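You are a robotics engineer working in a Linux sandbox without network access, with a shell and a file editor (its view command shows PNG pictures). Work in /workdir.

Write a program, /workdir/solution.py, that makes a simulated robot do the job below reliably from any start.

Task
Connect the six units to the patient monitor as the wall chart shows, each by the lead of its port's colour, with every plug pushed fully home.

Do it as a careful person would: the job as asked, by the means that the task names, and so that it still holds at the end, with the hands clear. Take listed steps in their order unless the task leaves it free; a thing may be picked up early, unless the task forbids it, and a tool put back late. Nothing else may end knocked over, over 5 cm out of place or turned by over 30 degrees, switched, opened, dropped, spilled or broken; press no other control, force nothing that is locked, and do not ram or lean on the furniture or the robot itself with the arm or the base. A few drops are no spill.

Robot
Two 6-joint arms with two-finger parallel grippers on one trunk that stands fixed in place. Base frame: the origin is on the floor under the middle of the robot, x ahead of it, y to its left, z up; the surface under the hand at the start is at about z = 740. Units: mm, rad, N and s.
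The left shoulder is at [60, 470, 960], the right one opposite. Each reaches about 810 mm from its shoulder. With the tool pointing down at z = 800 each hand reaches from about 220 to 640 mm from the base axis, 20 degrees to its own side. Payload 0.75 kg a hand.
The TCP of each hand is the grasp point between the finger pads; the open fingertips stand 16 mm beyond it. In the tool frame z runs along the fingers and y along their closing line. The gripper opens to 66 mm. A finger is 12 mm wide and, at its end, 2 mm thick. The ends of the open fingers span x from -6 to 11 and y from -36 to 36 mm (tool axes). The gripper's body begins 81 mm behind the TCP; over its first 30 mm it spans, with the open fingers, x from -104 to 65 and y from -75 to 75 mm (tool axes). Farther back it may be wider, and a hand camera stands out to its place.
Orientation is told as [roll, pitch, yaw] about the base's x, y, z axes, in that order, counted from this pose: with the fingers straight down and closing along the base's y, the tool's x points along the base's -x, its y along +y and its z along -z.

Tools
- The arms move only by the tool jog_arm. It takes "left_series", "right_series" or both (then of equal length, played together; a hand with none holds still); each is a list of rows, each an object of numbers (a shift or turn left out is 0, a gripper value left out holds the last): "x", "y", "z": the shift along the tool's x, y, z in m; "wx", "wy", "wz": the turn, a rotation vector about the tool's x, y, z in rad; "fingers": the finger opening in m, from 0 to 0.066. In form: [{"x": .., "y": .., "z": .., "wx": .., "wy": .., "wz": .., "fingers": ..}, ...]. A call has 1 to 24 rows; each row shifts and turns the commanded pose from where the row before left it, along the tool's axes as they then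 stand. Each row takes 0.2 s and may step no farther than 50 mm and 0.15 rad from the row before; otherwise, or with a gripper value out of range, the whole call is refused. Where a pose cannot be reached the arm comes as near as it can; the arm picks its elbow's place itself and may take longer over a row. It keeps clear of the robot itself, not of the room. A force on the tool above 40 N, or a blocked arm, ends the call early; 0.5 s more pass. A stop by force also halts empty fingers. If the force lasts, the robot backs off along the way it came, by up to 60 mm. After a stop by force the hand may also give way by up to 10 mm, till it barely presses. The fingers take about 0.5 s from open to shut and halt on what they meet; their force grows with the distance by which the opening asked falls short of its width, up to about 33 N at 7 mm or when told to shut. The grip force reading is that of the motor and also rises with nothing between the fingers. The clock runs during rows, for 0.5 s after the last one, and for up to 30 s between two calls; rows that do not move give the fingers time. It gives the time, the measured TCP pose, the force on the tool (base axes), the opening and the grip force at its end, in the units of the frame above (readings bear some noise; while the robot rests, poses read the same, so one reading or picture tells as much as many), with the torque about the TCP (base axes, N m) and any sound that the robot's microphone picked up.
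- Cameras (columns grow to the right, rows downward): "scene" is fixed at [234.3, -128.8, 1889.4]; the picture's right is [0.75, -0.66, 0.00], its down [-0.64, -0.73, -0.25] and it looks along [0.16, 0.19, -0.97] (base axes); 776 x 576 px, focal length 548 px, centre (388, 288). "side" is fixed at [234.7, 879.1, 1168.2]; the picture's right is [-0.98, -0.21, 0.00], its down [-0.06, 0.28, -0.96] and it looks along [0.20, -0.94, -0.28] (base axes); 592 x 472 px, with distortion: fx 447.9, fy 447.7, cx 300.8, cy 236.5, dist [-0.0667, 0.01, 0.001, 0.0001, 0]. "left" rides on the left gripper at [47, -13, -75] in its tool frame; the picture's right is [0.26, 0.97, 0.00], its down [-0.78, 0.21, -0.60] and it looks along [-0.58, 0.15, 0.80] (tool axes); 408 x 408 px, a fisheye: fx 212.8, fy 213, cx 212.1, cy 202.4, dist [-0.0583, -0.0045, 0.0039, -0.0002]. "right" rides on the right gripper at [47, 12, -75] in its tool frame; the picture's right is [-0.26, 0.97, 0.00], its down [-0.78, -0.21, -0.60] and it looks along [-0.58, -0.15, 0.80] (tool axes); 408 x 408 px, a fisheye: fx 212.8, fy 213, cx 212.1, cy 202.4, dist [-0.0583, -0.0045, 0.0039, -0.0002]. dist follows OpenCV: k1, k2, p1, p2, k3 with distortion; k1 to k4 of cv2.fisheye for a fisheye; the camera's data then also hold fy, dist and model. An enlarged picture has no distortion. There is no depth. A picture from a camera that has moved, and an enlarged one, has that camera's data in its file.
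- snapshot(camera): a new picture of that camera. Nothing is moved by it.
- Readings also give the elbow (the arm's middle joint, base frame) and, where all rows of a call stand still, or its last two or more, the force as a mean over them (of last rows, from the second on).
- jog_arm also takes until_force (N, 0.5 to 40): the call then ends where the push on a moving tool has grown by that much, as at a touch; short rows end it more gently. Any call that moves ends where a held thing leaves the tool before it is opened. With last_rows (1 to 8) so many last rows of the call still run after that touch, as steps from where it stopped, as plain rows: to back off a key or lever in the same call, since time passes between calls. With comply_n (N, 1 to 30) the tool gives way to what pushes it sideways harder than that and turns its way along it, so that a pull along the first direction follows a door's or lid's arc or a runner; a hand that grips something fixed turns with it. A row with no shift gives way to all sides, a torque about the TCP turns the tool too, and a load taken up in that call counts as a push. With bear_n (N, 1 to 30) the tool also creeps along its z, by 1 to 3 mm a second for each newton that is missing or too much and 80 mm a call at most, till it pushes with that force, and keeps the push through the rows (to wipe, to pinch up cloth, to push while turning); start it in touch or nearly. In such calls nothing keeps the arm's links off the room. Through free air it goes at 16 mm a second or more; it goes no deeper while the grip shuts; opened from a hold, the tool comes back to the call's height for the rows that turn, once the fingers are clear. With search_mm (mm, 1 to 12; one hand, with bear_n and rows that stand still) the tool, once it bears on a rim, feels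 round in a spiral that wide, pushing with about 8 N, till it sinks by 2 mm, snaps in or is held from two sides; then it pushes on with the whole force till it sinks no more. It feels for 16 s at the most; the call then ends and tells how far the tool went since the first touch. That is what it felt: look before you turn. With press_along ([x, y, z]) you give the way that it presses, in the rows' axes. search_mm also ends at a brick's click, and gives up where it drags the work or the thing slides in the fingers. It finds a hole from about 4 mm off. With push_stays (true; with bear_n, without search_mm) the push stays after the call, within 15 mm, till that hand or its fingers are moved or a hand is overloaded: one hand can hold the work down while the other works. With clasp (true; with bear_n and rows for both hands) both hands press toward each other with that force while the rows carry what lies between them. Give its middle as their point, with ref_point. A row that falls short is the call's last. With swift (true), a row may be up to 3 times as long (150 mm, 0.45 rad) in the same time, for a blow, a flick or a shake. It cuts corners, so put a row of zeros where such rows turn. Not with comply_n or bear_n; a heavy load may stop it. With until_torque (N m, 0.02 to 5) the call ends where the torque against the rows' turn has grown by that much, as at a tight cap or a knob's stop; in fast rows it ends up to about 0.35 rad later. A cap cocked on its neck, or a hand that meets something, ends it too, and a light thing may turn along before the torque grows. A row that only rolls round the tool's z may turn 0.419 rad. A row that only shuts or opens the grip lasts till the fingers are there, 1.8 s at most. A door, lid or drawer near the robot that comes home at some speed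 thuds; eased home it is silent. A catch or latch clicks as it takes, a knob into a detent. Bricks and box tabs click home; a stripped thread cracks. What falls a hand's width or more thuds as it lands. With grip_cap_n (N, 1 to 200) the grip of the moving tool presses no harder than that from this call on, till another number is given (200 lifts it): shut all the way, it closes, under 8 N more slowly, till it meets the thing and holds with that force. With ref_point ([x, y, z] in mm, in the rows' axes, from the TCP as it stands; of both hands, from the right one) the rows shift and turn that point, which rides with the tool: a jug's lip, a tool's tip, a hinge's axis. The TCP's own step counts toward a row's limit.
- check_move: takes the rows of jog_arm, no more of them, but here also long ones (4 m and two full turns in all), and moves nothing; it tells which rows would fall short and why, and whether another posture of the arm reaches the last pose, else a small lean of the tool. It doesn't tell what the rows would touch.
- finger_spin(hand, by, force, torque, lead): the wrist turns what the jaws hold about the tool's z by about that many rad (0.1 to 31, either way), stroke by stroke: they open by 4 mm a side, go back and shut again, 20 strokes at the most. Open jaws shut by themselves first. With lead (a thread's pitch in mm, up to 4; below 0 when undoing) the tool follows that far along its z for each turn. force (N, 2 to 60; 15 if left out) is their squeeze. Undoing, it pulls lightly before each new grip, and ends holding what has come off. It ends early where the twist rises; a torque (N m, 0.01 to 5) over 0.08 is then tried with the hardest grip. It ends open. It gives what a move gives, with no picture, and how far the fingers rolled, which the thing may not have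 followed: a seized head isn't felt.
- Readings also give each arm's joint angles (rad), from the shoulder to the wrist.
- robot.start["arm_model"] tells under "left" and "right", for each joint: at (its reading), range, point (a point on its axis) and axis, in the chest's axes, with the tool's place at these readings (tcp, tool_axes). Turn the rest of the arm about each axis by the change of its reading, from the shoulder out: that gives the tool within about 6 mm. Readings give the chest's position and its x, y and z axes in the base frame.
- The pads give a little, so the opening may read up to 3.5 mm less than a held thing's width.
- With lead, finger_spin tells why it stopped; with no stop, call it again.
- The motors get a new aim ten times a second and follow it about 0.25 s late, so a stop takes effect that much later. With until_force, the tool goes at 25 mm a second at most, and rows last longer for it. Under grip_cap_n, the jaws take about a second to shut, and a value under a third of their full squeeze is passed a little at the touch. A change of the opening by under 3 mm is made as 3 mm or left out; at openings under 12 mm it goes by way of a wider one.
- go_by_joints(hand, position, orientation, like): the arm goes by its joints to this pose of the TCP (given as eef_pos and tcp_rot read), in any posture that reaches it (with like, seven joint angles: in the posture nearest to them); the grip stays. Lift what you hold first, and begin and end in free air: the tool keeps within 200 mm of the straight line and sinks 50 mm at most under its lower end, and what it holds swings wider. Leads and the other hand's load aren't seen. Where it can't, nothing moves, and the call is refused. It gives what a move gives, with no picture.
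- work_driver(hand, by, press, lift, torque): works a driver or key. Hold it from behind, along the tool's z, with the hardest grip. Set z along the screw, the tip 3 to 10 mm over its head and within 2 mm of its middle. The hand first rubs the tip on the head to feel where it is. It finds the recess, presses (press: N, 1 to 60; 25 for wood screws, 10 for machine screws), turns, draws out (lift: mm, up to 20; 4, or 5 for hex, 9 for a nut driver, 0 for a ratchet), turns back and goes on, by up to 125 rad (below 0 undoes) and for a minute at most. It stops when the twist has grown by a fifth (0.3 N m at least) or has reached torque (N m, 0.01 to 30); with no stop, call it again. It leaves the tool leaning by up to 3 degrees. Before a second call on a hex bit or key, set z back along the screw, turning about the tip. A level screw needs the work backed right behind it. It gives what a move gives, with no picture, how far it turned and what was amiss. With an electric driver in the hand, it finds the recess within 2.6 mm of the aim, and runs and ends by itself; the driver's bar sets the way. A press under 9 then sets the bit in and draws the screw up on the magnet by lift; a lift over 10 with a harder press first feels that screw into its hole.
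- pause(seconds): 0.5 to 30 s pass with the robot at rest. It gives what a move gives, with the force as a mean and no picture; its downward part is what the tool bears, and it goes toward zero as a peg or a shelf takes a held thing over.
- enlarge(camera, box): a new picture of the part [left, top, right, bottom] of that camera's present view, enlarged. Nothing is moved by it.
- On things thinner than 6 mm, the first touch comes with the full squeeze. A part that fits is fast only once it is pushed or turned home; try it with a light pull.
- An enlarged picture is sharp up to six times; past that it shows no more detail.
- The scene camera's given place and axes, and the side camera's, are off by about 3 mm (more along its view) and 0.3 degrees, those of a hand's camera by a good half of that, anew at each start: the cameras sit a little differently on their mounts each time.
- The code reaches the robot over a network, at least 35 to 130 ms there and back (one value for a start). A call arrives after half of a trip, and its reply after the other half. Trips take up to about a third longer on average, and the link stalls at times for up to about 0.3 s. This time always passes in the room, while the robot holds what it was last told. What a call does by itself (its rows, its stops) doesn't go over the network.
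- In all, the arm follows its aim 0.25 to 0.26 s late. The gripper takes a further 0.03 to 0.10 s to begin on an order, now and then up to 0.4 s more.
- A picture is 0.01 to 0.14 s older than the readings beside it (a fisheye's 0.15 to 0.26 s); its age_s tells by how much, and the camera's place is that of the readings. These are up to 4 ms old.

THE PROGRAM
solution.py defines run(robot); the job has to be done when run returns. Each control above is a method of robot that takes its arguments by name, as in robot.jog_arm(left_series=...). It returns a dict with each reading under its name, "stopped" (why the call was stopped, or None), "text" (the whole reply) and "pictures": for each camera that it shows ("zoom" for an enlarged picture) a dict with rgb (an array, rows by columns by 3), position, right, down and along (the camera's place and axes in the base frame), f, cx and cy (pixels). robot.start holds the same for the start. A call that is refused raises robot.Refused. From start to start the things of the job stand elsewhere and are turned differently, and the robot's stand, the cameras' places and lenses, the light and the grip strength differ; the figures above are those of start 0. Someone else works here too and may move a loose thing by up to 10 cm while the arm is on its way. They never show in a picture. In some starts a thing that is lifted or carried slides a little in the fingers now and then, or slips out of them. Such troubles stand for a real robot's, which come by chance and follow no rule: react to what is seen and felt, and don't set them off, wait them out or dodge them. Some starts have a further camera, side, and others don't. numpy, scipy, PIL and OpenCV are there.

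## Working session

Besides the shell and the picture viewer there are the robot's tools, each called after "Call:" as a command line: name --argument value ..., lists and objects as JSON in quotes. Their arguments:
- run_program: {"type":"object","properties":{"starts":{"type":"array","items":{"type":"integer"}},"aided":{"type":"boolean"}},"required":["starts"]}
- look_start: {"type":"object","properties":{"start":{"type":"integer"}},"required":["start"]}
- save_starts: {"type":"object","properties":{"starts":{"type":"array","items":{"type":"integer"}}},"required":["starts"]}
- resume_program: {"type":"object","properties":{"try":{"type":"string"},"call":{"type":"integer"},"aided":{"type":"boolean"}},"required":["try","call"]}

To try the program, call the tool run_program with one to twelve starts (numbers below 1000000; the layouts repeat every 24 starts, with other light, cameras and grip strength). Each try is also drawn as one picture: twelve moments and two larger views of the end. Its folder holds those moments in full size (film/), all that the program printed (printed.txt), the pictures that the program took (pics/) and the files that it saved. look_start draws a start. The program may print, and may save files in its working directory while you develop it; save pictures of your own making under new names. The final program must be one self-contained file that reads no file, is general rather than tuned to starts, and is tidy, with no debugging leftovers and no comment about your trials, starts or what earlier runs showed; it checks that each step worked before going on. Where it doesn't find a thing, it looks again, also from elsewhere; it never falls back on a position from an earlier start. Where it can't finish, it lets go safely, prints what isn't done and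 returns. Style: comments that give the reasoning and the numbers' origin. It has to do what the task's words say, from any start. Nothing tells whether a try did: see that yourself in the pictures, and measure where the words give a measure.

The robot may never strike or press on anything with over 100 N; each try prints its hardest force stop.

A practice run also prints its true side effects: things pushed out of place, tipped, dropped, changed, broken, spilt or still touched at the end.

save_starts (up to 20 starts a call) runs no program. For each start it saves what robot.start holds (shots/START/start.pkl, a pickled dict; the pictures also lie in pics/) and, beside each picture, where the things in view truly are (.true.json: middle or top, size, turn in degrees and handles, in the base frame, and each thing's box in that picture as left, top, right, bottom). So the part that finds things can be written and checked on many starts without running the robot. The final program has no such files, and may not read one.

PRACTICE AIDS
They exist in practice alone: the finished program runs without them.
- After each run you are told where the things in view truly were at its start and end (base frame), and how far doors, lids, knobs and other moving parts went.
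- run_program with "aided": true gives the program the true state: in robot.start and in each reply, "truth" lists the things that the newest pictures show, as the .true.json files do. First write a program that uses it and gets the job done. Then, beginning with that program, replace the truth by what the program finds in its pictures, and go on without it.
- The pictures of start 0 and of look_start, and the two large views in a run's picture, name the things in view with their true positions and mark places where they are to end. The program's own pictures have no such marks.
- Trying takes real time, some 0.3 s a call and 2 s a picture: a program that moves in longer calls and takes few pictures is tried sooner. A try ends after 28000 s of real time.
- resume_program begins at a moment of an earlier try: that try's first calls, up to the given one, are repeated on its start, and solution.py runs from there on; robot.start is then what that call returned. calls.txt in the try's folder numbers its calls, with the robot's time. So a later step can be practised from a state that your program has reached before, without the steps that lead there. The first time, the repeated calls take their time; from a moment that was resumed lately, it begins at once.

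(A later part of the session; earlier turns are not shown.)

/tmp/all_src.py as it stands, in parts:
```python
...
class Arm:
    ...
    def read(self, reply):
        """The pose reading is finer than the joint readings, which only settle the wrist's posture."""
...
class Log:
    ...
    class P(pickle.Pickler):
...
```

```bash
cd /workdir && cat ev.sh nt.sh pv.py sv.py | head -80; cat exp/e11.py exp/log.py; cat build.py
```

```text
#!/bin/bash
./nt.sh $1 $2 ${3:-99999} | grep "WAY\|ROUND\|TROUBLE\|FURTHER\|HOME\|STUCK\|MISSED\|AGAIN\|TUG\|ASKEW\|RESEAT\|ORDER${4:+\\|$4}" | sed 's/the \(left\|right\) arm was stopped: //; s/ roll 0$//' | cut -c1-125
#!/bin/bash
# nt.sh RUN from to [extra grep -v pattern]
awk -v a=$2 -v b=${3:-99999} '$1>=a && $1<=b' runs/$1/notes.txt | grep -v "  gap \|saved\|skew\|grip off${4:+\\|$4}" | sed 's/\[ */[/g; s/ *\]/]/g; s/\. / /g; s/\.\]/]/g; s/  */ /g' | cut -c1-170
"""pv.py cols width RUN:[calls] ...: the pictures taken at (or last before) these calls"""
from rec import *
ims=[]
for a in sys.argv[3:]:
    run,cs=a.split(':');R=Rec(run);have=[i+R.base for i,(n,k,r) in enumerate(R.log) if n in('snapshot','enlarge') and k['camera'] in SHOULDER]
    for c in eval(cs):
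        for n in ([h for h in have if c[0]<=h<=c[1]] if isinstance(c,tuple) else [max(h for h in have if h<=c)]):
            ims.append(draw(R.view(n),None,'%s %d'%(run[4:],n),int(sys.argv[2])))
mont(ims,int(sys.argv[1]),'v/a.png')
"""sv.py cols width RUN:[calls] ...: surveys as plans centred on given y (call or (call,y))"""
from rec import *
def plan_of(R,n,yc,w,half=250):
    v=R.view(n)
    if yc is None: yc=v.on_level(v.c[None],745)[0,1]
    y,x=np.meshgrid(np.arange(yc+half,yc-half,-1.),np.arange(580,170,-1.));uv=v.project(np.stack([x,y,745+0*x],-1))
    im=(255*np.clip(v.sample(uv,v.rgb)[:,:,::-1]*v.inside(uv)[...,None]/235,0,1)**.8).astype(np.uint8)
    im=cv2.resize(im,(w,w*410//(2*half)),interpolation=cv2.INTER_AREA);cv2.putText(im,'%s %d y=%d'%(R.dir[-7:],n,yc),(4,14),0,.45,(0,255,255),1);return im
ims=[]
for a in sys.argv[3:]:
    run,cs=a.split(':');R=Rec(run);have=[i+R.base for i,(n,k,r) in enumerate(R.log) if n=='snapshot' and k['camera'] in SHOULDER]
    for c in eval(cs):
        c,y=c if isinstance(c,tuple) else (c,None)
        ims.append(plan_of(R,max(h for h in have if h<=c),y,int(sys.argv[2])))
mont(ims,int(sys.argv[1]),'v/a.png')
def main(robot):
    fresh=robot.start['time']<1
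    B=Job(robot) if fresh else again(robot)
    B.proud=getattr(B,'proud',set());B.colours=getattr(B,'sequence',None) or B.colours
    try:
        if fresh: B.prepare()
        if B.survey is None: B.insist(B.find_leads);B.todo=True
        if getattr(B,'todo',0):
            for c in sorted(B.draped): B.insist(B.draw_off,c)
            B.back_up_devices();B.sort_leads();B.todo=False
        B.connect_all()
        for y in (300,0,-300)[::int(B.busy.side)]: B.overlook(y)
        B.finish()
    except Abort: pass
    finally: print('home',len(B.home),B.proud)
import pickle,time,traceback,os,io
np.set_printoptions(precision=2,suppress=True,linewidth=200)
class Log:
    def __init__(s,robot): s.robot=robot;s.log=[('start',{},robot.start)];s.start=robot.start;s.Refused=robot.Refused;s.t=0
    def __getattr__(s,n):
        if n.startswith('__'): raise AttributeError(n)
        def f(**k):
            t=time.time();r=getattr(s.robot,n)(**k);s.t+=time.time()-t;s.log.append((n,k,r));return r
        return f
    def save(s):
        for _,_,r in s.log:
            for p in r.get('pictures',{}).values(): p['rgb']=None
        pickle.dump(s.log,open('log.pkl','wb'))
ROBOT=None
def run(robot):
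    global ROBOT
    ROBOT=robot=Log(robot);t=time.time()
    try: main(robot)
    finally:
        robot.save();print('calls',len(robot.log)-1,'real %.0f s, in calls %.0f s'%(time.time()-t,robot.t))
def eul(T): return np.r_[T[:3,3],np.degrees(Rotation.from_matrix(T[:3,:3]).as_euler('xyz'))]
def fromeul(e): return frame(Rotation.from_euler('xyz',np.radians(e[3:])).as_matrix(),e[:3])
BASE=0
def N(): return len(ROBOT.log)-1+BASE
def note(*a):
    with open('notes.txt','a') as f: print(N(),*a,file=f)

def save(B):
    for a in B.arms: a.robot=None
    class P(pickle.Pickler):
        def persistent_id(s,o): return 'BASE' if isinstance(o,np.ndarray) and o.dtype==np.float32 and o.size>100000 and o is not getattr(getattr(B,'survey',0),'rgb',0) else o.__name__ if isinstance(o,type) and globals().get(o.__name__) is o and o.__module__==Arm.__module__ else None
    P(open('state_%d.pkl'%N(),'wb')).dump(B);note('saved')
    r=[r for _,_,r in ROBOT.log if 'left_eef_pos' in r][-1];pickle.dump((r['time'],np.add(r['left_eef_pos'],r['right_eef_pos'])),open('state_%d.key'%N(),'wb'))
    for a in B.arms: a.robot=ROBOT
def restore(run,n):
    global BASE
    class U(pickle.Unpickler):
        def persistent_load(s,p): return globals().get(p,Trouble)
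    B=U(open('/workdir/runs/%s/state_%d.pkl'%(run,n),'rb')).load();BASE=n
    for a in B.arms: a.robot=ROBOT
    return B
def extra(r): return [l for l in r['text'].split('\n') if l and not l.startswith(('left_','right_','time','chest','left joints allow','right joints allow','stops so far'))]
class Abort(Exception): pass
LIMIT=[12]
def trouble_seen(B,t):
    note('TROUBLE',t);print(N(),t);LIMIT[0]-=1
    if LIMIT[0]<=0:
        B.busy.view();raise Abort
"""python3 build.py            -> final solution.py
   python3 build.py EXP        -> src + exp/log.py + exp/EXP.py (EXP defines main(robot))"""
import sys,re,glob
files=sorted(glob.glob('src/m*.py'))
if len(sys.argv)>1: files+=['exp/log.py']+['exp/%s.py'%e for e in sys.argv[1:]]
out=''
for f in files:
    s=open(f).read()
    s=re.sub(r'^from (\w+) import \*\n+','',s,flags=re.M)
    if len(sys.argv)==1: s=re.sub(r'^.*# DEV\n','',s,flags=re.M)
    out+=s.rstrip('\n')+'\n\n\n'
open('solution.py','w').write(out.rstrip('\n')+'\n')
compile(out,'solution.py','exec')
print(len(out.split('\n')),'lines')
```

```bash
cd /workdir && for s in 72 75 76 79 80 81 85 89 90; do echo "== $s: $(tail -1 runs/041_start$s/calls.txt | cut -c1-40)"; grep -n "TROUBLE\|FURTHER" runs/041_start$s/notes.txt | cut -c1-150; done
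```

```text
== 72: 685 942.4 s jog_arm
== 75: 852 1221.7 s jog_arm
414:566 TROUBLE the fingers shut on 21 mm, not on the blue plug alone
424:591 TROUBLE the left arm was stopped: stopped in row 12 (left hand): the held thing left the tool; the commanded pose is now the measured one
== 76: 683 990.8 s jog_arm
== 79: 733 1042.3 s jog_arm
187:250 TROUBLE the fingers shut on 21 mm, not on the orange plug alone
== 80: 658 981.4 s jog_arm
== 81: 1029 1666.9 s jog_arm
153:211 TROUBLE the right arm was stopped: stopped (right hand): the force on the tool passed its limit at 40 N (the readings are from after the stop)
243:356 TROUBLE the fingers shut on 0 mm, not on the yellow plug alone
332:500 TROUBLE the blue plug is not seen in the fingers
344:534 TROUBLE the blue plug is not seen in the fingers
359:595 TROUBLE the blue plug is not seen in the fingers
379:652 TROUBLE the blue plug lies out of reach
== 85: 822 1166.1 s jog_arm
301:427 TROUBLE the fingers shut on 21 mm, not on the green plug alone
316:461 TROUBLE the green plug is not seen in the fingers
359:565 TROUBLE the green plug lies out of reach
== 89: 1185 1709.4 s jog_arm
245:336 TROUBLE the right arm was stopped: out of reach
263:373 TROUBLE something lies under the fingers
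281:439 TROUBLE the yellow plug is not seen in the fingers
584:955 TROUBLE the green plug is not seen in the fingers
591:973 TROUBLE the green plug is no longer where it was
608:1029 TROUBLE the green plug is not seen in the fingers
== 90: 701 1005.8 s jog_arm
```

```bash
cd /workdir && ./nt.sh 041_start81 480 760 "push\|  fit\| port " | cut -c1-140 | head -60; python3 pv.py 4 380 "041_start81:[494,500,527,534,588,595]" "041_start85:[455,461]" "041_start89:[432,439,955,1029]"
```

```text
480 standoff 127 1.00 [-0.3 0.6 0.5 -179 -1.4 4.7] [351 -16 750 91 -0 -112]
480 ROUND blue monitor [351 -16 750 91 -0 -112] right [0 0 -61 6] [351 -16 108] pivot
485 standoff 85 0.99 [0 0.7 0.8 -0.5 -0.1 -0.6] [350 -15 750 90 0 -112]
485 beside 0.07
487 near 139 1.00 [0.1 0.6 -0.4 -0.1 0.1 0] [350.2 -15.6 750.8 90.2 0.4 -112.2]
490 shut 12.9 of 19.6 6.5
498 pivoted 13.8 3.8 [-1.1 0.9 0.6 -0.1 0.1 0.1]
500 in hand 32 0.29 [-2 -0.4 6.2 0.1 -7.6 -0.3] 12.9
500 TROUBLE the blue plug is not seen in the fingers
516 ROUND blue monitor [341 -5 745 82 3 159] right [20 0 -82 6] [370 1 119] pivot
520 standoff 143 0.99 [1.8 5.8 0.4 1.3 -0.8 2.3] [339 -4 751 83 0 158]
520 beside 0.09
522 near 140 0.99 [-0.2 0 0.3 -0.1 0.1 1] [339.3 -4.1 751.5 83.1 -0.6 158.2]
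525 shut 12.9 of 15.9 6.5
532 pivoted 13.8 3.2 [-0.8 -1 -0.3 0.1 -0.1 -0.1]
534 in hand 47 0.42 [10 -0.2 -1.7 -0.6 61.7 -0.8] 12.9
534 TROUBLE the blue plug is not seen in the fingers
557 TUG blue [341 -5 745 82 3 159] [397 -2 748 0 0 160] left [45 1 0 2] [456 9 748 0 0 160]
565 cable 2.1
578 ROUND blue monitor [387 25 746 89 7 166] right [0 0 -89 6] [422 1 106] pivot
582 standoff 89 0.95 [2 4.6 -0.7 1.2 -0.2 4.5] [384 25 750 91 3 166]
582 beside 0.12
584 near 96 1.00 [-0.3 0.7 -0.3 -0.3 -0.1 -0.2] [384.1 24.3 750.9 90.4 2.5 165.9]
587 shut 12.9 of 14.1 6.5
593 pivoted 14.1 4.3 [-1.1 -0.3 0.4 -0.3 -0.3 0.2]
595 in hand 34 0.31 [-10.5 0.1 8.5 0.4 -3.1 -0.2] 12.9
595 TROUBLE the blue plug is not seen in the fingers
618 TUG blue [387 25 746 89 7 166] [421 149 748 0 0 10] left [45 0 0 2] [412 310 748 0 0 10]
625 cable 2.1
652 TROUBLE the blue plug lies out of reach
669 TUG blue [395 73 742 4 -2 -155] [432 96 748 0 0 -150] left [20 1 0 2] [403 253 748 0 0 -150]
676 cable 1.8
696 backed monitor [36.7 -8 -2.8]
711 backed monitor [-1 -7.5 3.8]
718 ROUND blue monitor [336 232 748 -47 8 -160] left [20 0 17 6] [336 232 -0] pivot
721 standoff 76 1.00 [4.1 -1.1 4.9 51.6 17.7 8.9] [333 228 751 0 27 -168]
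721 ROUND blue monitor [333 228 751 0 27 -168] left [20 0 0 6] [333 228 -8] pivot
723 standoff 95 1.00 [-0.8 0 0.2 -0.4 -0.7 -0.6] [333 228 752 -0 26 -169]
723 beside 0.19
725 near 92 0.99 [-0.6 -0 1.1 0.2 1.1 0.1] [333.4 228.2 753.5 -0.2 28.3 -168.6]
728 shut 16.8 of 18.0 6.5
736 pivoted 17.7 3.8 [-0.6 0.3 -0.1 -0.2 -0.2 -0.1]
738 in hand 107 0.95 [0.6 -0.2 2.7 -0.3 -11.5 -0.1] 16.8
738 RESEAT
742 shut 16.8 of 18.0 1
745 in hand 102 0.92 [5.8 -0.2 0.8 -0.1 2.9 -1.1] 16.8
747 in hand 103 0.93 [-0.2 -0 0.1 0.1 -0 -0.1] 16.8
759 HOME blue monitor [9.4 0.5 -0.1] roll 0
```

View /workdir/v/a.png

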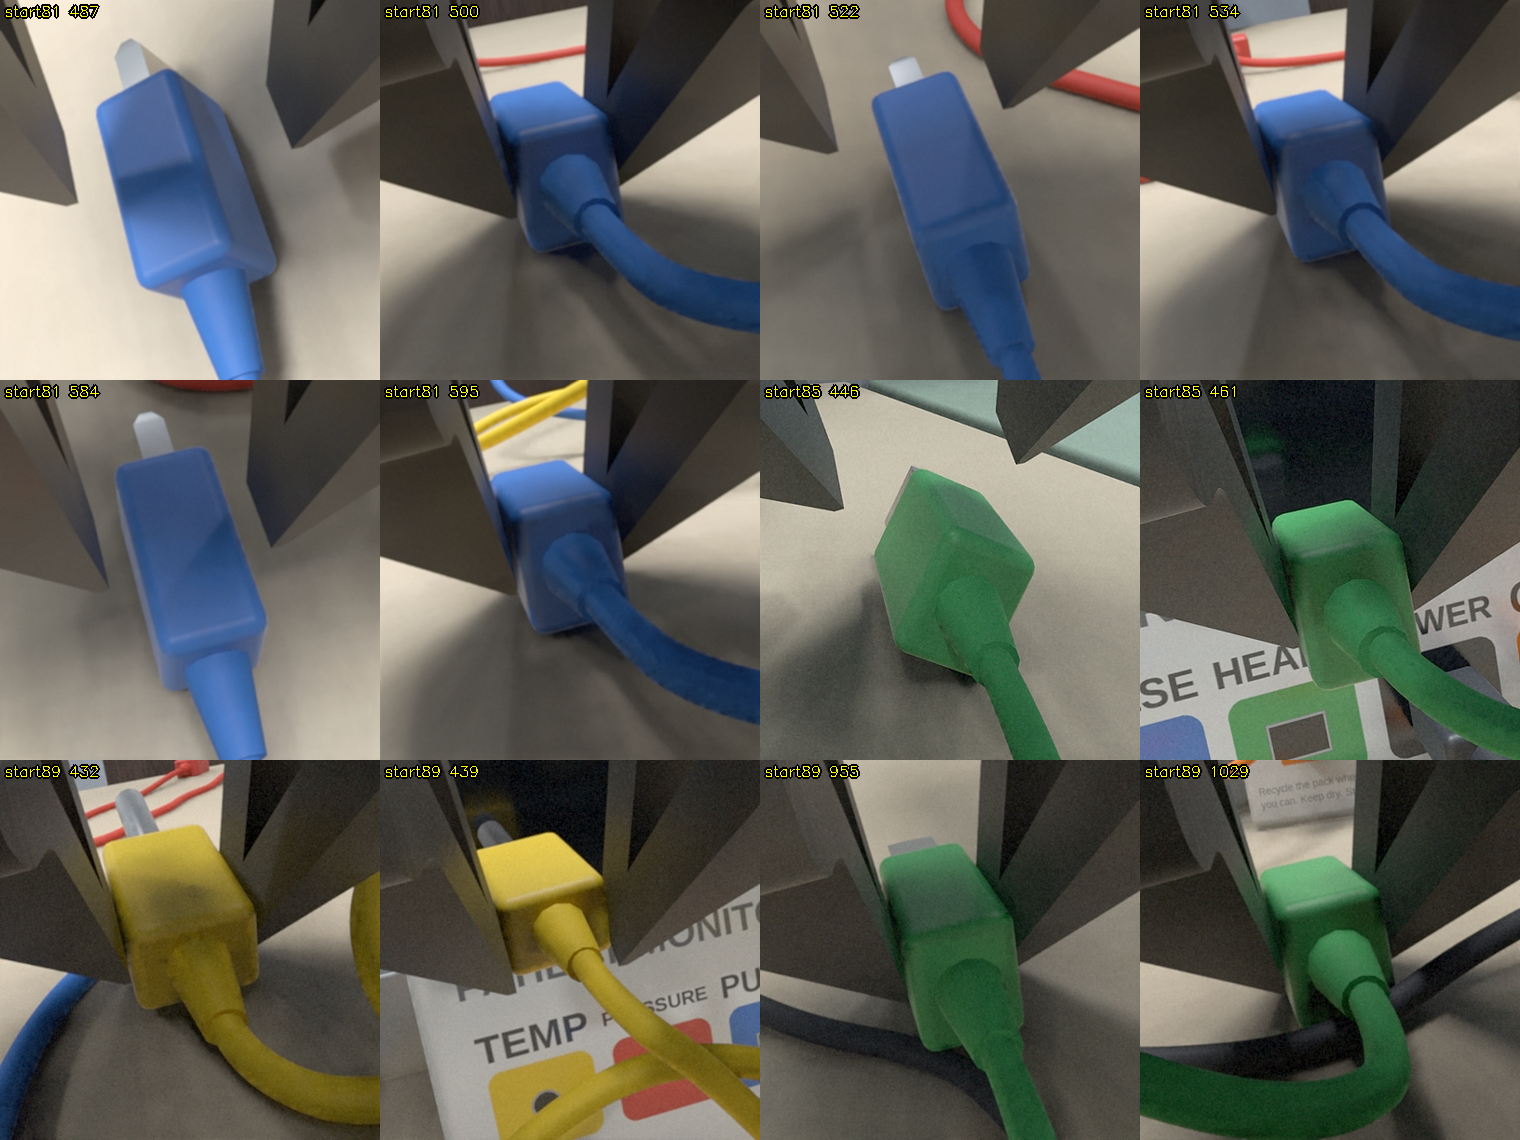

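```bash
cd /workdir && cat t44.py; cat > t46.py <<'E'
import glob,re,sys,numpy as np
rows=[]
for r in sys.argv[1:]:
  for f in sorted(glob.glob('runs/%s_*/notes.txt'%r)):
    L=open(f).read().split('\n');skew=None;P=[]
    for l in L:
        w=l.split()
        if len(w)<2: continue
        if w[1]=='skew': skew=float(w[2]);P=[]
        elif w[1]=='push': P.append([float(x) for x in re.findall(r'-?\d+\.?\d*',l)[1:14]])
        elif w[1] in('HOME','STUCK','MISSED'): last=w[2:4];rows.append((f[5:-10],w[0],w[1],w[2],w[3],skew,P))
        elif w[1]=='AGAIN': rows.append((f[5:-10],w[0],'A-'+w[2],*last,skew,P))
for lo,hi in((0,2),(2,5),(5,10),(10,16),(16,23),(23,90)):
    s=[r for r in rows if r[4]!='monitor' and lo<=abs(r[5])<hi and r[2][0]!='A']
    print(lo,hi,len(s),sum(r[2]=='STUCK' for r in s),sum(r[2]=='MISSED' for r in s))
s=[r for r in rows if r[4]=='monitor' and r[2][0]!='A'];print('mon',len(s),sum(r[2]=='STUCK' for r in s),sum(r[2]=='MISSED' for r in s))
for r in rows:
    if r[2] in('STUCK','A-stuck','A-home') and r[6]:
        p=r[6][-1];print(r[0][:3],r[0][9:],*r[1:6],'F',p[1],'tip',p[2:5],'f',p[8:11])
E
python3 t46.py 040 041
```

```text
from rec import *
rows=[]
for run in sys.argv[1:]:
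  for d in sorted(glob.glob('runs/%s_start*'%run)):
    L=[l.replace('[',' ').replace(']',' ').split() for l in open(d+'/notes.txt')];key=None
    gaps={}
    for l in L:
        if l[1]=='CHECK' and float(l[5])>.6: gaps.setdefault((l[2],l[3]),[]).append((int(l[0]),float(l[6])))
    for i,l in enumerate(L):
        if l[1]=='skew': sk=float(l[2]);P=[]
        if l[1]=='push' and 'P' in dir(): P.append(l)
        if l[1]=='CHECK': key=l[2],l[3]
        if l[1] in('HOME','STUCK','AGAIN') and len(P)>1:
            if l[1]!='AGAIN': key=l[2],l[3]
            ok=l[1]=='HOME' or l[2]=='home';p=P[-1];g=[g for n,g in gaps.get(key,[]) if n>int(l[0])][:1]
            rows.append((d[5:8]+d[14:],l[0],l[1],ok,key,sk,float(p[3]),[float(x) for x in p[4:7]],float(p[13]),float(p[4])-float(P[-2][4]),g,norm(np.array(p[10:13],float))))
print(len(rows))
for r in rows:
    if not r[3]: print(r[0],r[1],r[2],r[4][0],r[4][1][:3],'skew',r[5],'F',r[6],r[7],r[8],'read %.0f'%r[11],r[10])
U=[r for r in rows if r[4][1]!='monitor' and r[2]!='AGAIN']
for lo,hi in((0,2),(2,5),(5,10),(10,40)):
    S=[r for r in U if lo<=abs(r[5])<hi];print('skew',lo,hi,len(S),'stuck',sum(not r[3] for r in S))
print('snap force',np.percentile([r[6] for r in rows if r[3]],[10,50,75,90,97,100]))
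G=np.array([(r[9],r[10][0]) for r in rows if r[3] and r[10]])
for lo,hi in((-9,1),(1,2),(2,3),(3,5),(5,99)):
    S=G[(G[:,0]>=lo)&(G[:,0]<hi),1];print('last step',lo,hi,len(S),np.percentile(S,[0,10,50,90]).round(1))
print([(r[0],r[4],r[9],r[10]) for r in rows if r[3] and r[10] and r[10][0]<-1.05])
0 2 84 10 1
2 5 21 4 2
5 10 20 2 0
10 16 10 0 0
16 23 3 0 0
23 90 2 0 0
mon 139 7 4
040 59 474 STUCK red monitor 0.0 F 17.0 tip [6.3, 1.5, 0.1] f [-23.0, 17.0, 6.0]
040 59 487 A-home red monitor 0.0 F 2.0 tip [8.6, -0.1, -0.3] f [-22.0, -18.0, 11.0]
040 59 752 STUCK green green 0.1 F 29.0 tip [10.3, -0.3, -0.7] f [-38.0, -1.0, 2.0]
040 59 771 A-home green green -0.0 F 32.0 tip [14.8, -1.2, 2.8] f [-27.0, 2.0, 0.0]
040 62 728 STUCK green green -2.4 F 23.0 tip [11.9, -3.0, -2.6] f [-37.0, -7.0, 1.0]
040 62 744 A-home green green -2.4 F 20.0 tip [15.0, -0.1, 0.0] f [-24.0, -3.0, 8.0]
040 63 1063 A-stuck black black -0.0 F 35.0 tip [10.1, -1.7, 1.0] f [-27.0, -4.0, -3.0]
040 65 339 STUCK yellow yellow 0.3 F 29.0 tip [22.1, 8.6, -0.0] f [-21.0, -12.0, 7.0]
040 65 364 A-home yellow yellow -1.9 F 29.0 tip [35.7, 4.5, 14.6] f [-38.0, 14.0, -6.0]
040 67 253 STUCK orange orange -4.2 F 23.0 tip [23.2, -6.8, -1.1] f [-14.0, 1.0, 1.0]
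040 67 276 A-home orange orange -1.9 F 23.0 tip [29.4, -3.0, 1.6] f [-33.0, -18.0, -9.0]
040 67 870 A-stuck red red -0.0 F 35.0 tip [30.2, -3.0, -0.6] f [-34.0, 6.0, 1.0]
040 70 187 STUCK orange orange -3.4 F 20.0 tip [20.6, -6.0, 2.2] f [-22.0, 15.0, 3.0]
040 70 204 A-stuck orange orange -2.3 F 23.0 tip [22.3, -1.9, 2.7] f [-34.0, -15.0, -3.0]
040 70 785 A-stuck red red -7.2 F 32.0 tip [28.2, -0.2, 2.8] f [-33.0, -18.0, -2.0]
040 70 804 A-stuck red red -7.0 F 26.0 tip [29.5, -6.3, 1.9] f [-17.0, 4.0, -1.0]
040 70 852 A-home red red -7.0 F 26.0 tip [29.7, -0.1, 0.0] f [-25.0, -9.0, 1.0]
040 71 911 A-stuck blue blue -0.9 F 32.0 tip [15.6, -0.2, 2.1] f [-38.0, -4.0, 1.0]
041 72 496 STUCK green green -0.4 F 29.0 tip [11.4, -0.5, -1.2] f [-36.0, -11.0, 1.0]
041 72 514 A-home green green -0.6 F 26.0 tip [13.6, 0.4, 0.0] f [-22.0, -2.0, 1.0]
041 74 401 STUCK yellow monitor 0.0 F 23.0 tip [20.5, 0.2, -0.3] f [-29.0, 25.0, 4.0]
041 74 424 A-stuck yellow monitor 0.0 F 29.0 tip [27.7, 0.3, 0.6] f [-31.0, -20.0, -1.0]
041 74 443 A-home yellow monitor -0.0 F 23.0 tip [30.5, 0.6, 0.1] f [-21.0, 14.0, 3.0]
041 74 896 STUCK black monitor 0.0 F 17.0 tip [7.4, 0.0, -1.6] f [-24.0, -3.0, 5.0]
041 74 915 A-home black monitor 0.0 F 17.0 tip [0.2, 0.3, -2.3] f [-30.0, -8.0, 4.0]
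041 74 1121 STUCK green green 0.3 F 29.0 tip [11.3, 1.3, -0.9] f [-37.0, -0.0, 1.0]
041 74 1137 A-home green green 0.6 F 20.0 tip [13.8, -0.4, -0.1] f [-22.0, 0.0, 2.0]
041 75 663 STUCK blue blue -0.0 F 29.0 tip [9.3, -0.1, -0.4] f [-33.0, 3.0, 1.0]
041 75 675 A-home blue blue 1.4 F 7.0 tip [11.3, -0.0, -0.1] f [-16.0, 1.0, 6.0]
041 75 745 STUCK red red 7.6 F 26.0 tip [12.0, -2.7, -2.1] f [-36.0, 10.0, 1.0]
041 75 820 A-stuck red red -0.0 F 35.0 tip [32.5, -0.4, -0.1] f [-31.0, 8.0, -3.0]
041 76 565 STUCK blue blue 4.0 F 26.0 tip [9.8, 1.8, 0.5] f [-37.0, 12.0, 2.0]
041 76 578 A-home blue blue 4.9 F 7.0 tip [11.5, -0.1, -0.5] f [-20.0, 5.0, 9.0]
041 78 201 STUCK orange orange 7.1 F 26.0 tip [23.8, -7.9, -0.5] f [-25.0, 19.0, 12.0]
041 78 224 A-stuck orange orange 9.7 F 32.0 tip [27.4, 6.6, 5.6] f [-24.0, 0.0, 0.0]
041 78 242 A-stuck orange orange 6.8 F 26.0 tip [24.7, 6.7, 7.5] f [-21.0, 4.0, -6.0]
041 78 844 STUCK green green -0.2 F 29.0 tip [12.9, 0.7, -0.8] f [-33.0, -10.0, 4.0]
041 78 860 A-home green green -2.1 F 23.0 tip [14.9, -0.9, -0.1] f [-25.0, -9.0, 3.0]
041 80 415 STUCK green monitor -0.0 F 23.0 tip [9.9, 0.5, 0.5] f [-22.0, -4.0, 1.0]
041 80 430 A-home green monitor 0.0 F 17.0 tip [11.5, 0.8, -0.6] f [-15.0, 0.0, 2.0]
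041 81 229 A-stuck orange orange -4.2 F 26.0 tip [32.4, 1.4, -0.7] f [-35.0, -12.0, 9.0]
041 85 621 STUCK green green 0.2 F 26.0 tip [11.6, -0.8, -0.9] f [-40.0, -6.0, 1.0]
041 85 638 A-home green green -0.3 F 26.0 tip [14.0, -0.2, 0.6] f [-23.0, 1.0, 3.0]
041 89 332 STUCK yellow yellow 0.9 F 26.0 tip [21.7, 7.4, 1.4] f [-24.0, -16.0, 12.0]
041 89 522 STUCK yellow monitor -0.0 F 23.0 tip [25.8, 0.8, -1.2] f [-30.0, 19.0, 2.0]
041 89 542 A-stuck yellow monitor -0.0 F 29.0 tip [24.5, 1.0, 0.0] f [-30.0, 16.0, -2.0]
041 89 561 A-home yellow monitor -0.0 F 20.0 tip [32.1, 0.7, -0.6] f [-25.0, -19.0, 1.0]
041 89 804 STUCK red red 0.1 F 26.0 tip [6.8, 1.6, -0.4] f [-33.0, 3.0, 3.0]
041 89 818 A-home red red 1.4 F 17.0 tip [10.5, 0.3, -0.2] f [-22.0, 3.0, 5.0]
041 89 1145 A-stuck green green 13.7 F 32.0 tip [29.9, 7.3, 0.1] f [-26.0, -9.0, 6.0]
041 89 1166 A-home green green 10.9 F 26.0 tip [28.8, 1.4, 7.7] f [-24.0, 14.0, -6.0]
041 95 275 STUCK orange monitor -0.0 F 26.0 tip [21.1, -0.4, -0.6] f [-29.0, 25.0, 2.0]
041 95 299 A-home orange monitor 0.0 F 32.0 tip [29.7, 0.3, 0.5] f [-30.0, -13.0, 2.0]
041 95 322 A-stuck orange monitor -0.0 F 29.0 tip [29.2, -1.1, -0.5] f [-27.0, 24.0, 0.0]
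041 95 494 STUCK black monitor -0.0 F 23.0 tip [15.9, -2.0, 3.8] f [-30.0, 26.0, 6.0]
041 95 828 STUCK red red -0.8 F 20.0 tip [-1.4, -2.8, -0.7] f [-22.0, 3.0, 3.0]
041 95 1026 A-stuck red red 2.3 F 29.0 tip [26.3, -1.7, 0.4] f [-35.0, 10.0, 6.0]
041 95 1070 A-stuck red red 0.0 F 29.0 tip [4.8, -1.0, -0.1] f [-29.0, 17.0, 2.0]
041 95 1089 A-stuck red red 0.0 F 29.0 tip [7.1, -1.3, -0.5] f [-30.0, 22.0, 1.0]
041 95 1149 A-home red red 0.0 F 20.0 tip [9.3, -0.7, -0.2] f [-19.0, 9.0, 1.0]
```

```bash
cd /workdir && ./nt.sh 041_start89 295 336 "  fit\| port \|beside\|near\|standoff" | cut -c1-130; ./nt.sh 041_start78 165 244 "  fit\| port \|beside\|near\|standoff" | cut -c1-130
```

```text
301 WAY yellow yellow [281 -164 741 2 3 110] right [45 0 0 1] 
309 shut 16.9 of 18.0 5.0
313 in hand 99 0.90 [0.8 0.3 0.2 -0.3 0 0.5] 16.9
321 push 4 2 [3.7 -0.5 0.4 0.1 0.1 0.2] [-6 -7 8] 1.00 16.9
322 push 4 2 [10.6 -1.6 0.5 0.2 0.1 -0.1] [-8 -8 10] 1.00 16.9
323 push 4 2 [12.8 1.6 -1.3 0.4 0.1 0.2] [-10 -8 11] 1.00 16.9
324 push 4 2 [13.2 2.3 -1.8 0.4 0.1 0.3] [-10 -8 10] 1.00 16.9
325 push 1.5 7 [13.8 2 -2.1 0.3 0.2 0.3] [-8 1 -0] 1.00 16.9
326 push 1.5 12 [14 2.1 -2.3 0.3 0.3 0.4] [-16 -5 6] 0.98 16.9
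327 push 1.5 17 [16 2.5 -1.4 0.6 0.2 0.3] [-17 -7 6] 0.69 16.9
328 push 1.5 17 [16.4 2.8 -1.3 0.6 0.3 0.4] [-18 -7 6] 0.69 16.9
329 push 1.5 20 [19.3 4.7 0.9 1.1 0 0.1] [-18 -8 7] 0.59 16.9
330 push 1.5 20 [19.5 4.9 0.6 1 0.1 0.2] [-22 -14 12] 0.59 16.9
331 push 0.5 23 [20.7 5.9 1 1.2 -0 0.1] [-20 -11 8] 0.51 16.9
332 push 1.5 26 [21.7 7.4 1.4 1.3 0.1 0.2] [-24 -16 12] 0.45 16.9
332 STUCK yellow yellow [21.7 7.4 1.4] roll 30
336 TROUBLE the right arm was stopped: out of reach
165 slack orange 4
165 slack green -0
165 harm {'yel>ora': 2.0, 'red>blu': 2.2, 'red>ora': 1.5, 'blu>ora': 2.0, 'gre>bla': 3.0, 'bla>gre': 1.5}
165 ORDER ('orange', 'yellow', 'black', 'green', 'blue', 'red')
171 WAY orange orange [398 145 747 -2 0 -81] left [35 0 0 1] 
177 shut 16.8 of 18.0 1
181 in hand 101 0.89 [-0.8 0.6 0.7 0.2 0.3 -0.1] 16.8
189 push 4 2 [4 0.2 0.3 -0.3 -0.1 0.3] [-5 9 8] 1.00 16.8
190 push 4 2 [10.6 0.9 0.3 -0.1 -0.2 0.2] [-6 8 9] 1.00 16.8
191 push 4 2 [12.7 -1.1 -1.1 -0.3 0.1 0.2] [-7 10 10] 1.00 16.8
192 push 4 2 [12.7 -1.3 -1.3 -0.4 0.3 0.2] [-8 10 10] 1.00 16.8
193 push 1.5 7 [17.9 0.3 0.4 -0.6 -0.1 0.6] [-8 2 3] 1.00 16.8
194 push 4 7 [21.9 -0.8 -0.7 -0.2 0.1 0.1] [-11 10 10] 1.00 16.8
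195 push 4 7 [23.7 -1.1 -0.8 -0.2 0.2 0.3] [-14 13 14] 1.00 16.8
196 push 4 7 [23.9 -1.2 -1.2 -0 0.3 0.4] [-15 14 15] 1.00 16.8
197 push 1.5 12 [24.1 -1.3 -1.2 -0.2 0 0.5] [-16 6 7] 1.00 16.8
198 push 1.5 17 [24.1 -2.5 -1.6 -0.6 0.2 0.3] [-15 4 3] 0.84 16.8
199 push 1.5 20 [24.5 -2.6 -1.8 -0.6 0.2 0.3] [-19 14 9] 0.71 16.8
200 push 1.5 23 [24.6 -4.5 -1.1 -1.1 0.1 0.3] [-20 13 9] 0.62 16.8
201 push 1.5 26 [23.8 -7.9 -0.5 -1.7 0.1 0.4] [-25 19 12] 0.55 16.9
201 STUCK orange orange [23.8 -7.9 -0.5] roll -30
206 CHECK orange orange 127 0.82 [-10.7 0.5 0 -29.5 -0.2 -0.4] 1.00
214 shut 16.9 of 20.1 5.0
215 push 4 2 [21.6 0 -0.1 -0 0 0] [-10 -8 4] 1.00 16.9
216 push 1.5 7 [23.4 -1.3 -0.7 -0.2 -0.1 0] [-9 -2 3] 1.00 16.9
217 push 4 7 [23.6 -1.1 -0.9 -0.3 0 -0.1] [-19 -12 5] 1.00 16.8
218 push 1.5 12 [23.7 -1.2 -0.8 -0.3 0 -0.1] [-17 -1 6] 1.00 16.8
219 push 1.5 17 [23.9 -0.2 -0.6 0 -0 -0] [-19 -1 7] 0.86 16.8
220 push 1.5 20 [23.9 -0.1 -0.5 0 -0 -0] [-24 -6 3] 0.73 16.8
221 push 1.5 23 [24.7 1.5 1 0.5 -0.1 -0.1] [-23 -4 2] 0.63 16.9
222 push 1.5 26 [25.6 3.6 2.4 0.8 -0.4 -0.1] [-27 -6 0] 0.56 16.9
223 push 1.5 29 [26.4 5.1 3.8 1.2 -0.5 0] [-28 -4 -1] 0.50 17.0
224 push 0.5 32 [27.4 6.6 5.6 1.8 -0.8 0] [-24 0 0] 0.45 17.1
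224 AGAIN stuck
229 CHECK orange orange 146 0.95 [-9.9 -0.6 -0.1 -14.7 0.2 0.4] 1.00
235 shut 16.9 of 18.0 5.0
236 push 4 2 [21.2 0.5 0.2 0.2 0.1 -0.2] [-7 -0 -1] 1.00 16.9
237 push 1.5 7 [21.5 0.9 0.5 0.2 0.2 -0.1] [-6 4 -0] 1.00 16.9
238 push 1.5 12 [21.8 1.2 0.5 0.4 0.2 -0.1] [-10 8 0] 1.00 16.9
239 push 1.5 17 [22.1 1.2 0.7 0.5 0.3 -0.4] [-19 2 0] 0.81 16.9
240 push 1.5 20 [22.6 2.3 2.8 1 0.1 -0.6] [-21 2 -5] 0.69 16.9
241 push 1.5 23 [23.5 4.2 4.7 1.6 -0.1 -0.6] [-19 6 -5] 0.59 17.0
242 push 1.5 26 [24.7 6.7 7.5 2 -0.3 -0.5] [-21 4 -6] 0.52 17.1
242 AGAIN stuck
```

```bash
cd /workdir && ls runs/041_start85 | grep -v state_; cat src/m2_vision.py | sed -n 215,466p
```

```text
calls.txt
film
film.png
log.pkl
notes.txt
pics
printed.txt
solution.py
    def parts(eye):
        body, relief = body_outline(eye, grazing), relief_outline(eye)
        body = body[crosses_box(eye, body[:, :3], [-22, 0, 0], [8, 3.5, 3.5]) == np.inf]
        if held:
            foot = circle([-BODY[0], 0, 0], [1, 0, 0], 4.5, .8)
            relief = np.vstack([relief[::2], foot[foot[:, 6:] @ unit(eye * [0, 1, 1]) > 0]])
        else:
            relief = relief[crosses_box(eye, relief[:, :3], [0, 0, 0], BODY + .3) == np.inf]
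        return [(np.vstack([body, relief]), plug_edge(colour, held))]
    return parts


def device_model(name):
    """A unit shows its plate; the monitor six plates with round corners, and its screen above them."""
    if name == 'monitor':
        parts = [(rectangle(y, 0, *PLATE, 4.5), plate_edge(colour)) for colour, y in ROW.items()]
        parts.append((rectangle(0, 104.2, 216, 111.8, 6, 30), dark_edge))
    else:
        parts = [(rectangle(0, 0, *PLATE, 1.5, 24), plate_edge(name))]
    return lambda eye: parts


def find_edges(view, T, outline, score, reach):
    """Looks up to reach pixels across an outline for the best edge; gives it to a fraction of a pixel."""
    P = apply(T, outline[:, :3])
    uv = view.project(P)
    tangent = unit(view.project(P + .1 * outline[:, 3:6] @ T[:3, :3].T) - uv)
    normal = tangent[:, ::-1] * [1, -1]
    normal *= np.sign(((view.project(P + .1 * outline[:, 6:] @ T[:3, :3].T) - uv) * normal).sum(1))[:, None]
    gap = 3  # pixels from an edge to where its blur has ended
    s = np.arange(-reach - gap, reach + gap + 1)
    at = uv[:, None] + s[:, None] * normal[:, None]
    rgb = sum(view.sample(at + k * tangent[:, None], view.rgb) for k in (-1.5, 0, 1.5)) / 3
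    inner, outer = rgb[:, :-2 * gap], rgb[:, 2 * gap:]
    good = score(inner, outer) * view.inside(at[:, gap:-gap], gap)
    steep = norm(rgb[:, gap + 1:1 - gap] - rgb[:, gap - 1:-gap - 1]) / (norm(outer - inner) + 5)
    best = (good * np.minimum(steep, 1) * np.exp(-.5 * (s[gap:-gap] / reach) ** 2)).argmax(1)
    i = np.arange(len(outline))
    window = rgb[i[:, None], best[:, None] + np.arange(2 * gap + 1)]
    contrast = window[:, :1] - window[:, -1:]
    covered = ((window - window[:, -1:]) * contrast).sum(-1) / ((contrast ** 2).sum(-1) + 1e-6)
    where = s[best] + np.clip(covered, -.2, 1.2).sum(1) - .5
    return uv + where[:, None] * normal, normal, (good[i, best] > .3) & (steep[i, best] > .25)


class Fit:
    """A thing's pose from its edges in one view, starting from the belief (T, cov).

    info and pull hold what the picture alone says: the cost of a nudge d is d.info.d / 2 - pull.d.
    share is the part of the edge points in sight that were found where the pose puts them.
    """

    def __init__(self, view, T, cov, model, hidden=None, held=False):
        self.view, self.pose, self.hits, self.share = view, T, 0, 0.
        self.info, self.pull = np.zeros((6, 6)), np.zeros(6)
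        prior, reach, rounds = np.linalg.inv(cov), None, 0
        while rounds < 2:
            parts = [part for part in model(apply(inv(self.pose), view.eye)) if len(part[0])]
            if not parts:
                return
            P = np.vstack([outline[:, :3] for outline, _ in parts])
            uv = view.project(apply(self.pose, P))
            seen = view.inside(uv, 3) & (held | ~view.behind_fingers(uv))
            if hidden:
                seen &= ~hidden(view, apply(self.pose, P))
            if seen.sum() < 8:
                return
            if reach is None:
                J = self.slopes(P[seen])[1]
                reach = np.clip(2 * np.median(np.sqrt(np.einsum('nai,ij,naj->n', J, cov, J))), 3, 45)
            found = [find_edges(view, self.pose, outline, score, round(reach)) for outline, score in parts]
            edges, normals, good = (np.concatenate(column) for column in zip(*found))
            good &= seen
            scale = max(.6, reach / 5)
            for _ in range(4):
                at, J = self.slopes(P[good])
                miss, J = ((at - edges[good]) * normals[good]).sum(1), np.einsum('na,nai->ni', normals[good], J)
                weights = .36 / (scale ** 2 + miss ** 2)  # a point counts as good to a pixel; far ones fade out
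                self.info, self.pull = J.T * weights @ J, -J.T * weights @ miss
                step = np.linalg.solve(self.info + prior, self.pull - prior @ offset(T, self.pose))
                self.pose, self.pull = nudge(self.pose, step), self.pull - self.info @ step
            rounds += reach <= 3
            reach = max(3, .6 * reach)
        self.hits = int((np.abs(miss) < max(1., .25 * view.f[0] / norm(view.eye - T[:3, 3]))).sum())
        self.share = self.hits / seen.sum()
        self.debug = (P, edges, normals, good, seen)  # DEV

    def slopes(self, P):
        at = [self.view.project(apply(nudge(self.pose, d), P)) for d in np.vstack([np.zeros(6), 1e-4 * np.eye(6)])]
        return at[0], np.stack([(a - at[0]) / 1e-4 for a in at[1:]], -1)

    def evidence(self):
        """info and pull, weakened by what the calibration leaves open of the camera's own place."""
        blur = np.linalg.inv(np.eye(6) + self.info @ camera_doubt(self.view, self.pose))
        return blur @ self.info, blur @ self.pull


def camera_doubt(view, T):
    """The calibrated tool pose is good to 0.5 mm and 0.12 degrees: the same doubt for a thing at T."""
    A = adjoint(inv(T) @ view.tool)
    return A @ spread(.5, .5, .5, .002, .002, .002) @ A.T


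def find_row(view, height):
    """The monitor's rough pose from the row of plates, even where the camera is degrees off; or None."""
    spots = {}
    for colour in HUE:
        mask = (likeness(view.rgb, colour) > .5).astype(np.uint8)
        outlines = cv2.findContours(mask, cv2.RETR_EXTERNAL, cv2.CHAIN_APPROX_SIMPLE)[0]
        cv2.drawContours(mask, [o for o in outlines if cv2.contourArea(o) > .6 * cv2.contourArea(cv2.convexHull(o))],
                         -1, 1, -1)
        count, _, stats, centres = cv2.connectedComponentsWithStats(cv2.erode(mask, np.ones((4, 4))))
        if count > 1:
            spots[colour] = view.on_level(centres[1:][np.argsort(-stats[1:, 4])[:12]], height)
    best, pose = 3., None  # four plates in line are needed
    for a, b in itertools.combinations(spots, 2):
        for p, q in itertools.product(spots[a], spots[b]):
            step = (p - q) / (ROW[a] - ROW[b])
            scale = norm(step)
            if .6 < scale < 1.6 and step[1] > .6 * scale:
                centre = p - ROW[a] * step
                score = sum(max(0, 1 - (norm(spots[c] - centre - ROW[c] * step).min() / (10 * scale)) ** 2)
                            for c in spots)
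                if score > best:
                    best, pose = score, upright(view.eye + (centre - view.eye) / scale, np.arctan2(-step[0], step[1]))
    return pose


def find_plate(view, T, colour, xs, ys, other):
    """The place on a level grid in the frame T that looks most like a plate, bar the colour's other port; or None."""
    places = np.stack(np.meshgrid(xs, ys, [0]), -1).reshape(-1, 3)
    uv = view.project(apply(T, places))
    places = places[view.inside(uv, 10) & ~view.behind_fingers(uv, 0) & (norm(apply(inv(other) @ T, places)) > 50)]
    if not len(places):
        return None
    outline = rectangle(0, 0, *PLATE, 1.5, 3)
    inner, outer = (view.sample(view.project(apply(T, places[:, None] + outline[:, :3] + step * outline[:, 6:])),
                                view.rgb) for step in (-4, 4))
    score = plate_edge(colour)(inner, outer).mean(1)
    return along(T, *places[score.argmax()]) if score.max() > .4 else None


# Shapes as seen from above: where the colour has to be, zones where it has to lack, the room that one find takes up,
# and how many finds are wanted. A plug's colour fills its body and cone, and lacks at its tip, at its sides and beside
# the cone.
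PLUG_SHAPE = (np.vstack([lattice((-9, -3, 3, 9), (-4, 4)), [[-19, 0], [-25, 0]]]),
              [lattice([25], (-6, 0, 6)), lattice((-28, -22), (-12, 12))] + [lattice((-8, 0, 8), [y]) for y in (-18, 18)],
              [30, 14, 1], 5)
CABLE_SHAPE = lattice(np.r_[-12:13:4], [0]), [lattice((-9, 0, 9), [y]) for y in (-7.5, 7.5)], [12, 6, 1], 40


def find_shapes(view, shape, colour, middle, half, hidden):
    """Rough poses of a shape in a level square round a point, likeliest first."""
    inner, bare, room, count = shape
    cells = np.arange(-half, half, 1.5)
    P = middle + np.stack(np.meshgrid(cells, cells, [0], indexing='ij'), -1).reshape(len(cells), -1, 3)
    uv = view.project(P)
    rgb, seen = view.sample(uv, view.rgb), view.inside(uv)
    seen[seen] = ~view.behind_fingers(uv[seen], 1) & ~hidden(view, P[seen])
    if colour == 'black':
        # Colourless and, where it is glossy, still a third darker than the brightest surface within 45 mm (the table).
        table = cv2.dilate(cv2.erode(rgb.max(-1), np.ones((11, 11))), np.ones((71, 71))) + 5
        mask = ramp(rgb.max(-1) / table, .75, .5) * ramp(np.ptp(rgb, axis=-1) / table, .16, .1)
    else:
        mask = likeness(rgb, colour)
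    # Shadows, edges and the floor are dark as well, so a black plug must be seen to have the table all round it.
    filled, covered = (cv2.blur(np.float32(np.where(seen, mask, unseen)), (3, 3)) for unseen in (0, colour == 'black'))
    headings, scores = np.radians(np.r_[0:360:10]), []
    for heading in headings:
        def mean(image, zone):
            steps = np.round(zone @ turn([0, 0, heading])[:2, :2].T / 1.5).astype(int)
            return sum(np.roll(image, -step, (0, 1)) for step in steps) / len(zone)
        around = [mean(covered, zone) for zone in bare]
        scores.append(mean(filled, inner) - np.mean(around, 0) - .3 * np.max(around, 0) * (colour == 'black'))
    best, guesses = np.max(scores, 0) * (np.abs(P - middle).max(-1) < half - 15), []
    while best.max() > .5 and len(guesses) < count:
        i, j = np.unravel_index(best.argmax(), best.shape)
        guesses.append(upright(P[i, j], headings[np.argmax([score[i, j] for score in scores])]))
        best[(np.abs(apply(inv(guesses[-1]), P)) < room).all(-1)] = 0
    return guesses


def match_plug(view, model, poses, shifts, tolerance):
    """Tries a plug's whole silhouette in each pose with each shift; gives the best poses first.

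    An edge counts within tolerance mm. How well each place shows one is tabled for 16 directions beforehand.
    """
    middle, score = poses[0][:3, 3], model(view.eye)[0][1]
    gap = max(2., tolerance * view.f[0] / norm(view.eye - middle))
    count = int(2 * (norm(shifts).max() + 30) / tolerance)
    grid = view.project(middle) + gap / 2 * np.stack(np.meshgrid(*[np.arange(-count, count + 1)] * 2), -1)
    smooth, angles = cv2.GaussianBlur(view.rgb, None, gap / 4), np.arange(16) * np.pi / 8
    table = np.array([score(view.sample(grid - step, smooth), view.sample(grid + step, smooth))
                      for step in gap * np.c_[np.cos(angles), np.sin(angles)]], np.float32)
    centres = np.float32((view.project(middle + shifts) - grid[0, 0]) * 2 / gap + .5)
    scales = np.float32(norm(view.eye - middle) / norm(view.eye - middle - shifts))
    ranked = []
    for T in poses:
        outline = model(apply(inv(T), view.eye))[0][0][::2]
        uv, ahead, out = (view.project(apply(T, outline[:, :3] + d)) for d in (0, outline[:, 3:6], outline[:, 6:]))
        normal = (ahead - uv)[:, ::-1] * [1, -1]
        normal *= np.sign((normal * (out - uv)).sum(1))[:, None]
        cells = centres[:, None] + scales[:, None, None] * np.float32((uv - view.project(middle)) * 2 / gap)
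        u, v = np.clip(cells, 0, 2 * count).astype(int).transpose(2, 0, 1)
        direction = np.round(np.arctan2(normal[:, 1], normal[:, 0]) * 8 / np.pi).astype(int)
        scores = (table[direction, v, u] - .3) @ norm(normal)  # long edges count more, missing ones against
        ranked.append((scores.max(), shifted(T, shifts[scores.argmax()])))
    return [T for _, T in sorted(ranked, key=lambda pair: -pair[0])]


def is_flat(plug):
    return abs(plug[2, 2]) > .99


def fit_loose(view, colour, guess, hidden):
    """A loose plug near a guess. Most lie flat, but a twisted cable rolls its plug, and may hold it in the air."""
    doubt = spread(2.5, 2.5, 1.5, .05, .05, .1)
    fit = Fit(view, guess, doubt, plug_model(colour), hidden)
    if fit.share > .93 and is_flat(fit.pose):
        return fit
    poses = [frame(Rotation.from_euler('xyz', angles + [0, 0, yaw_of(guess)]).as_matrix(), guess[:3, 3])
             for angles in np.radians(lattice(range(-75, 91, 15), range(-20, 21, 10), range(-21, 22, 7)))]
    sight = view.eye - guess[:3, 3]
    shifts = lattice(np.r_[-9:10:1.5], np.r_[-9:10:1.5], (-4, 5, 14)) @ [*view.pose[:3, :2].T, sight / sight[2]]
    poses = match_plug(view, plug_model(colour, grazing=-1), poses, shifts, 1.3)
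    fits = [Fit(view, T, spread(1.5, 1.5, 3, .1, .1, .06), plug_model(colour), hidden)
            for T in poses[:6] + list(filter(is_flat, poses[6:]))[:2]]
    # A cable that passes its tip can make a plug look the other way round.
    fits += [fit, Fit(view, fit.pose @ upright([0, 0, 0], np.pi), doubt, plug_model(colour), hidden)]
    for fit in fits:  # a cable's edges can pass for a plug's, but it does not fill them
        inside = apply(fit.pose, lattice(np.r_[-10:11:4], (-6, -2, 2, 6), (-4, 0, 4)))
        seen = ~view.behind_fingers(view.project(inside), 0) & ~hidden(view, inside)
        fit.share *= ramp(((view.cover(inside, colour, .8) > .2) & seen).sum() / max(1, seen.sum()), .4, .7)
    return max(fits, key=lambda fit: fit.share + .07 * is_flat(fit.pose))  # its mirror image has much the same outline


def fit_held(view, colour, held):
    """A held plug: it may have slid along the pads, and the cable's pull pitches it between them."""
    T, pads = view.tool @ held, view.tool[:3, 1]
    poses = [frame(turn(angle * pads) @ T[:3, :3], T[:3, 3]) for angle in np.radians(np.r_[-60:61:2])]
    shifts = lattice(np.r_[-12:13:1.5], (-.5, 0, .5), np.r_[-9:9.1:.5]) @ [T[:3, 0], pads, np.cross(T[:3, 0], pads)]
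    fits = [Fit(view, T, spread(1.5, .5, .7, .025, .035, .01), plug_model(colour, True), held=True)
            for T in match_plug(view, plug_model(colour, True, -1), poses, shifts, .5)[:3]]
    return max(fits, key=lambda fit: fit.hits)


def fit_seated(view, colour, seat):
    """A plug in its port, anywhere between home and nearly out."""
    shifts = lattice(np.r_[2:-TIP[colour]:-.5], (-.7, 0, .7), [0]) @ seat[:3, :3].T
    poses = [rolled(seat, angle) for angle in np.radians(np.r_[-90:90:10] if colour in ROUND else [0])]
    return Fit(view, match_plug(view, plug_model(colour, True, -1), poses, shifts, 1.)[0],
               spread(1.5, .5, .1, .05, .005, .01), plug_model(colour, True))
```

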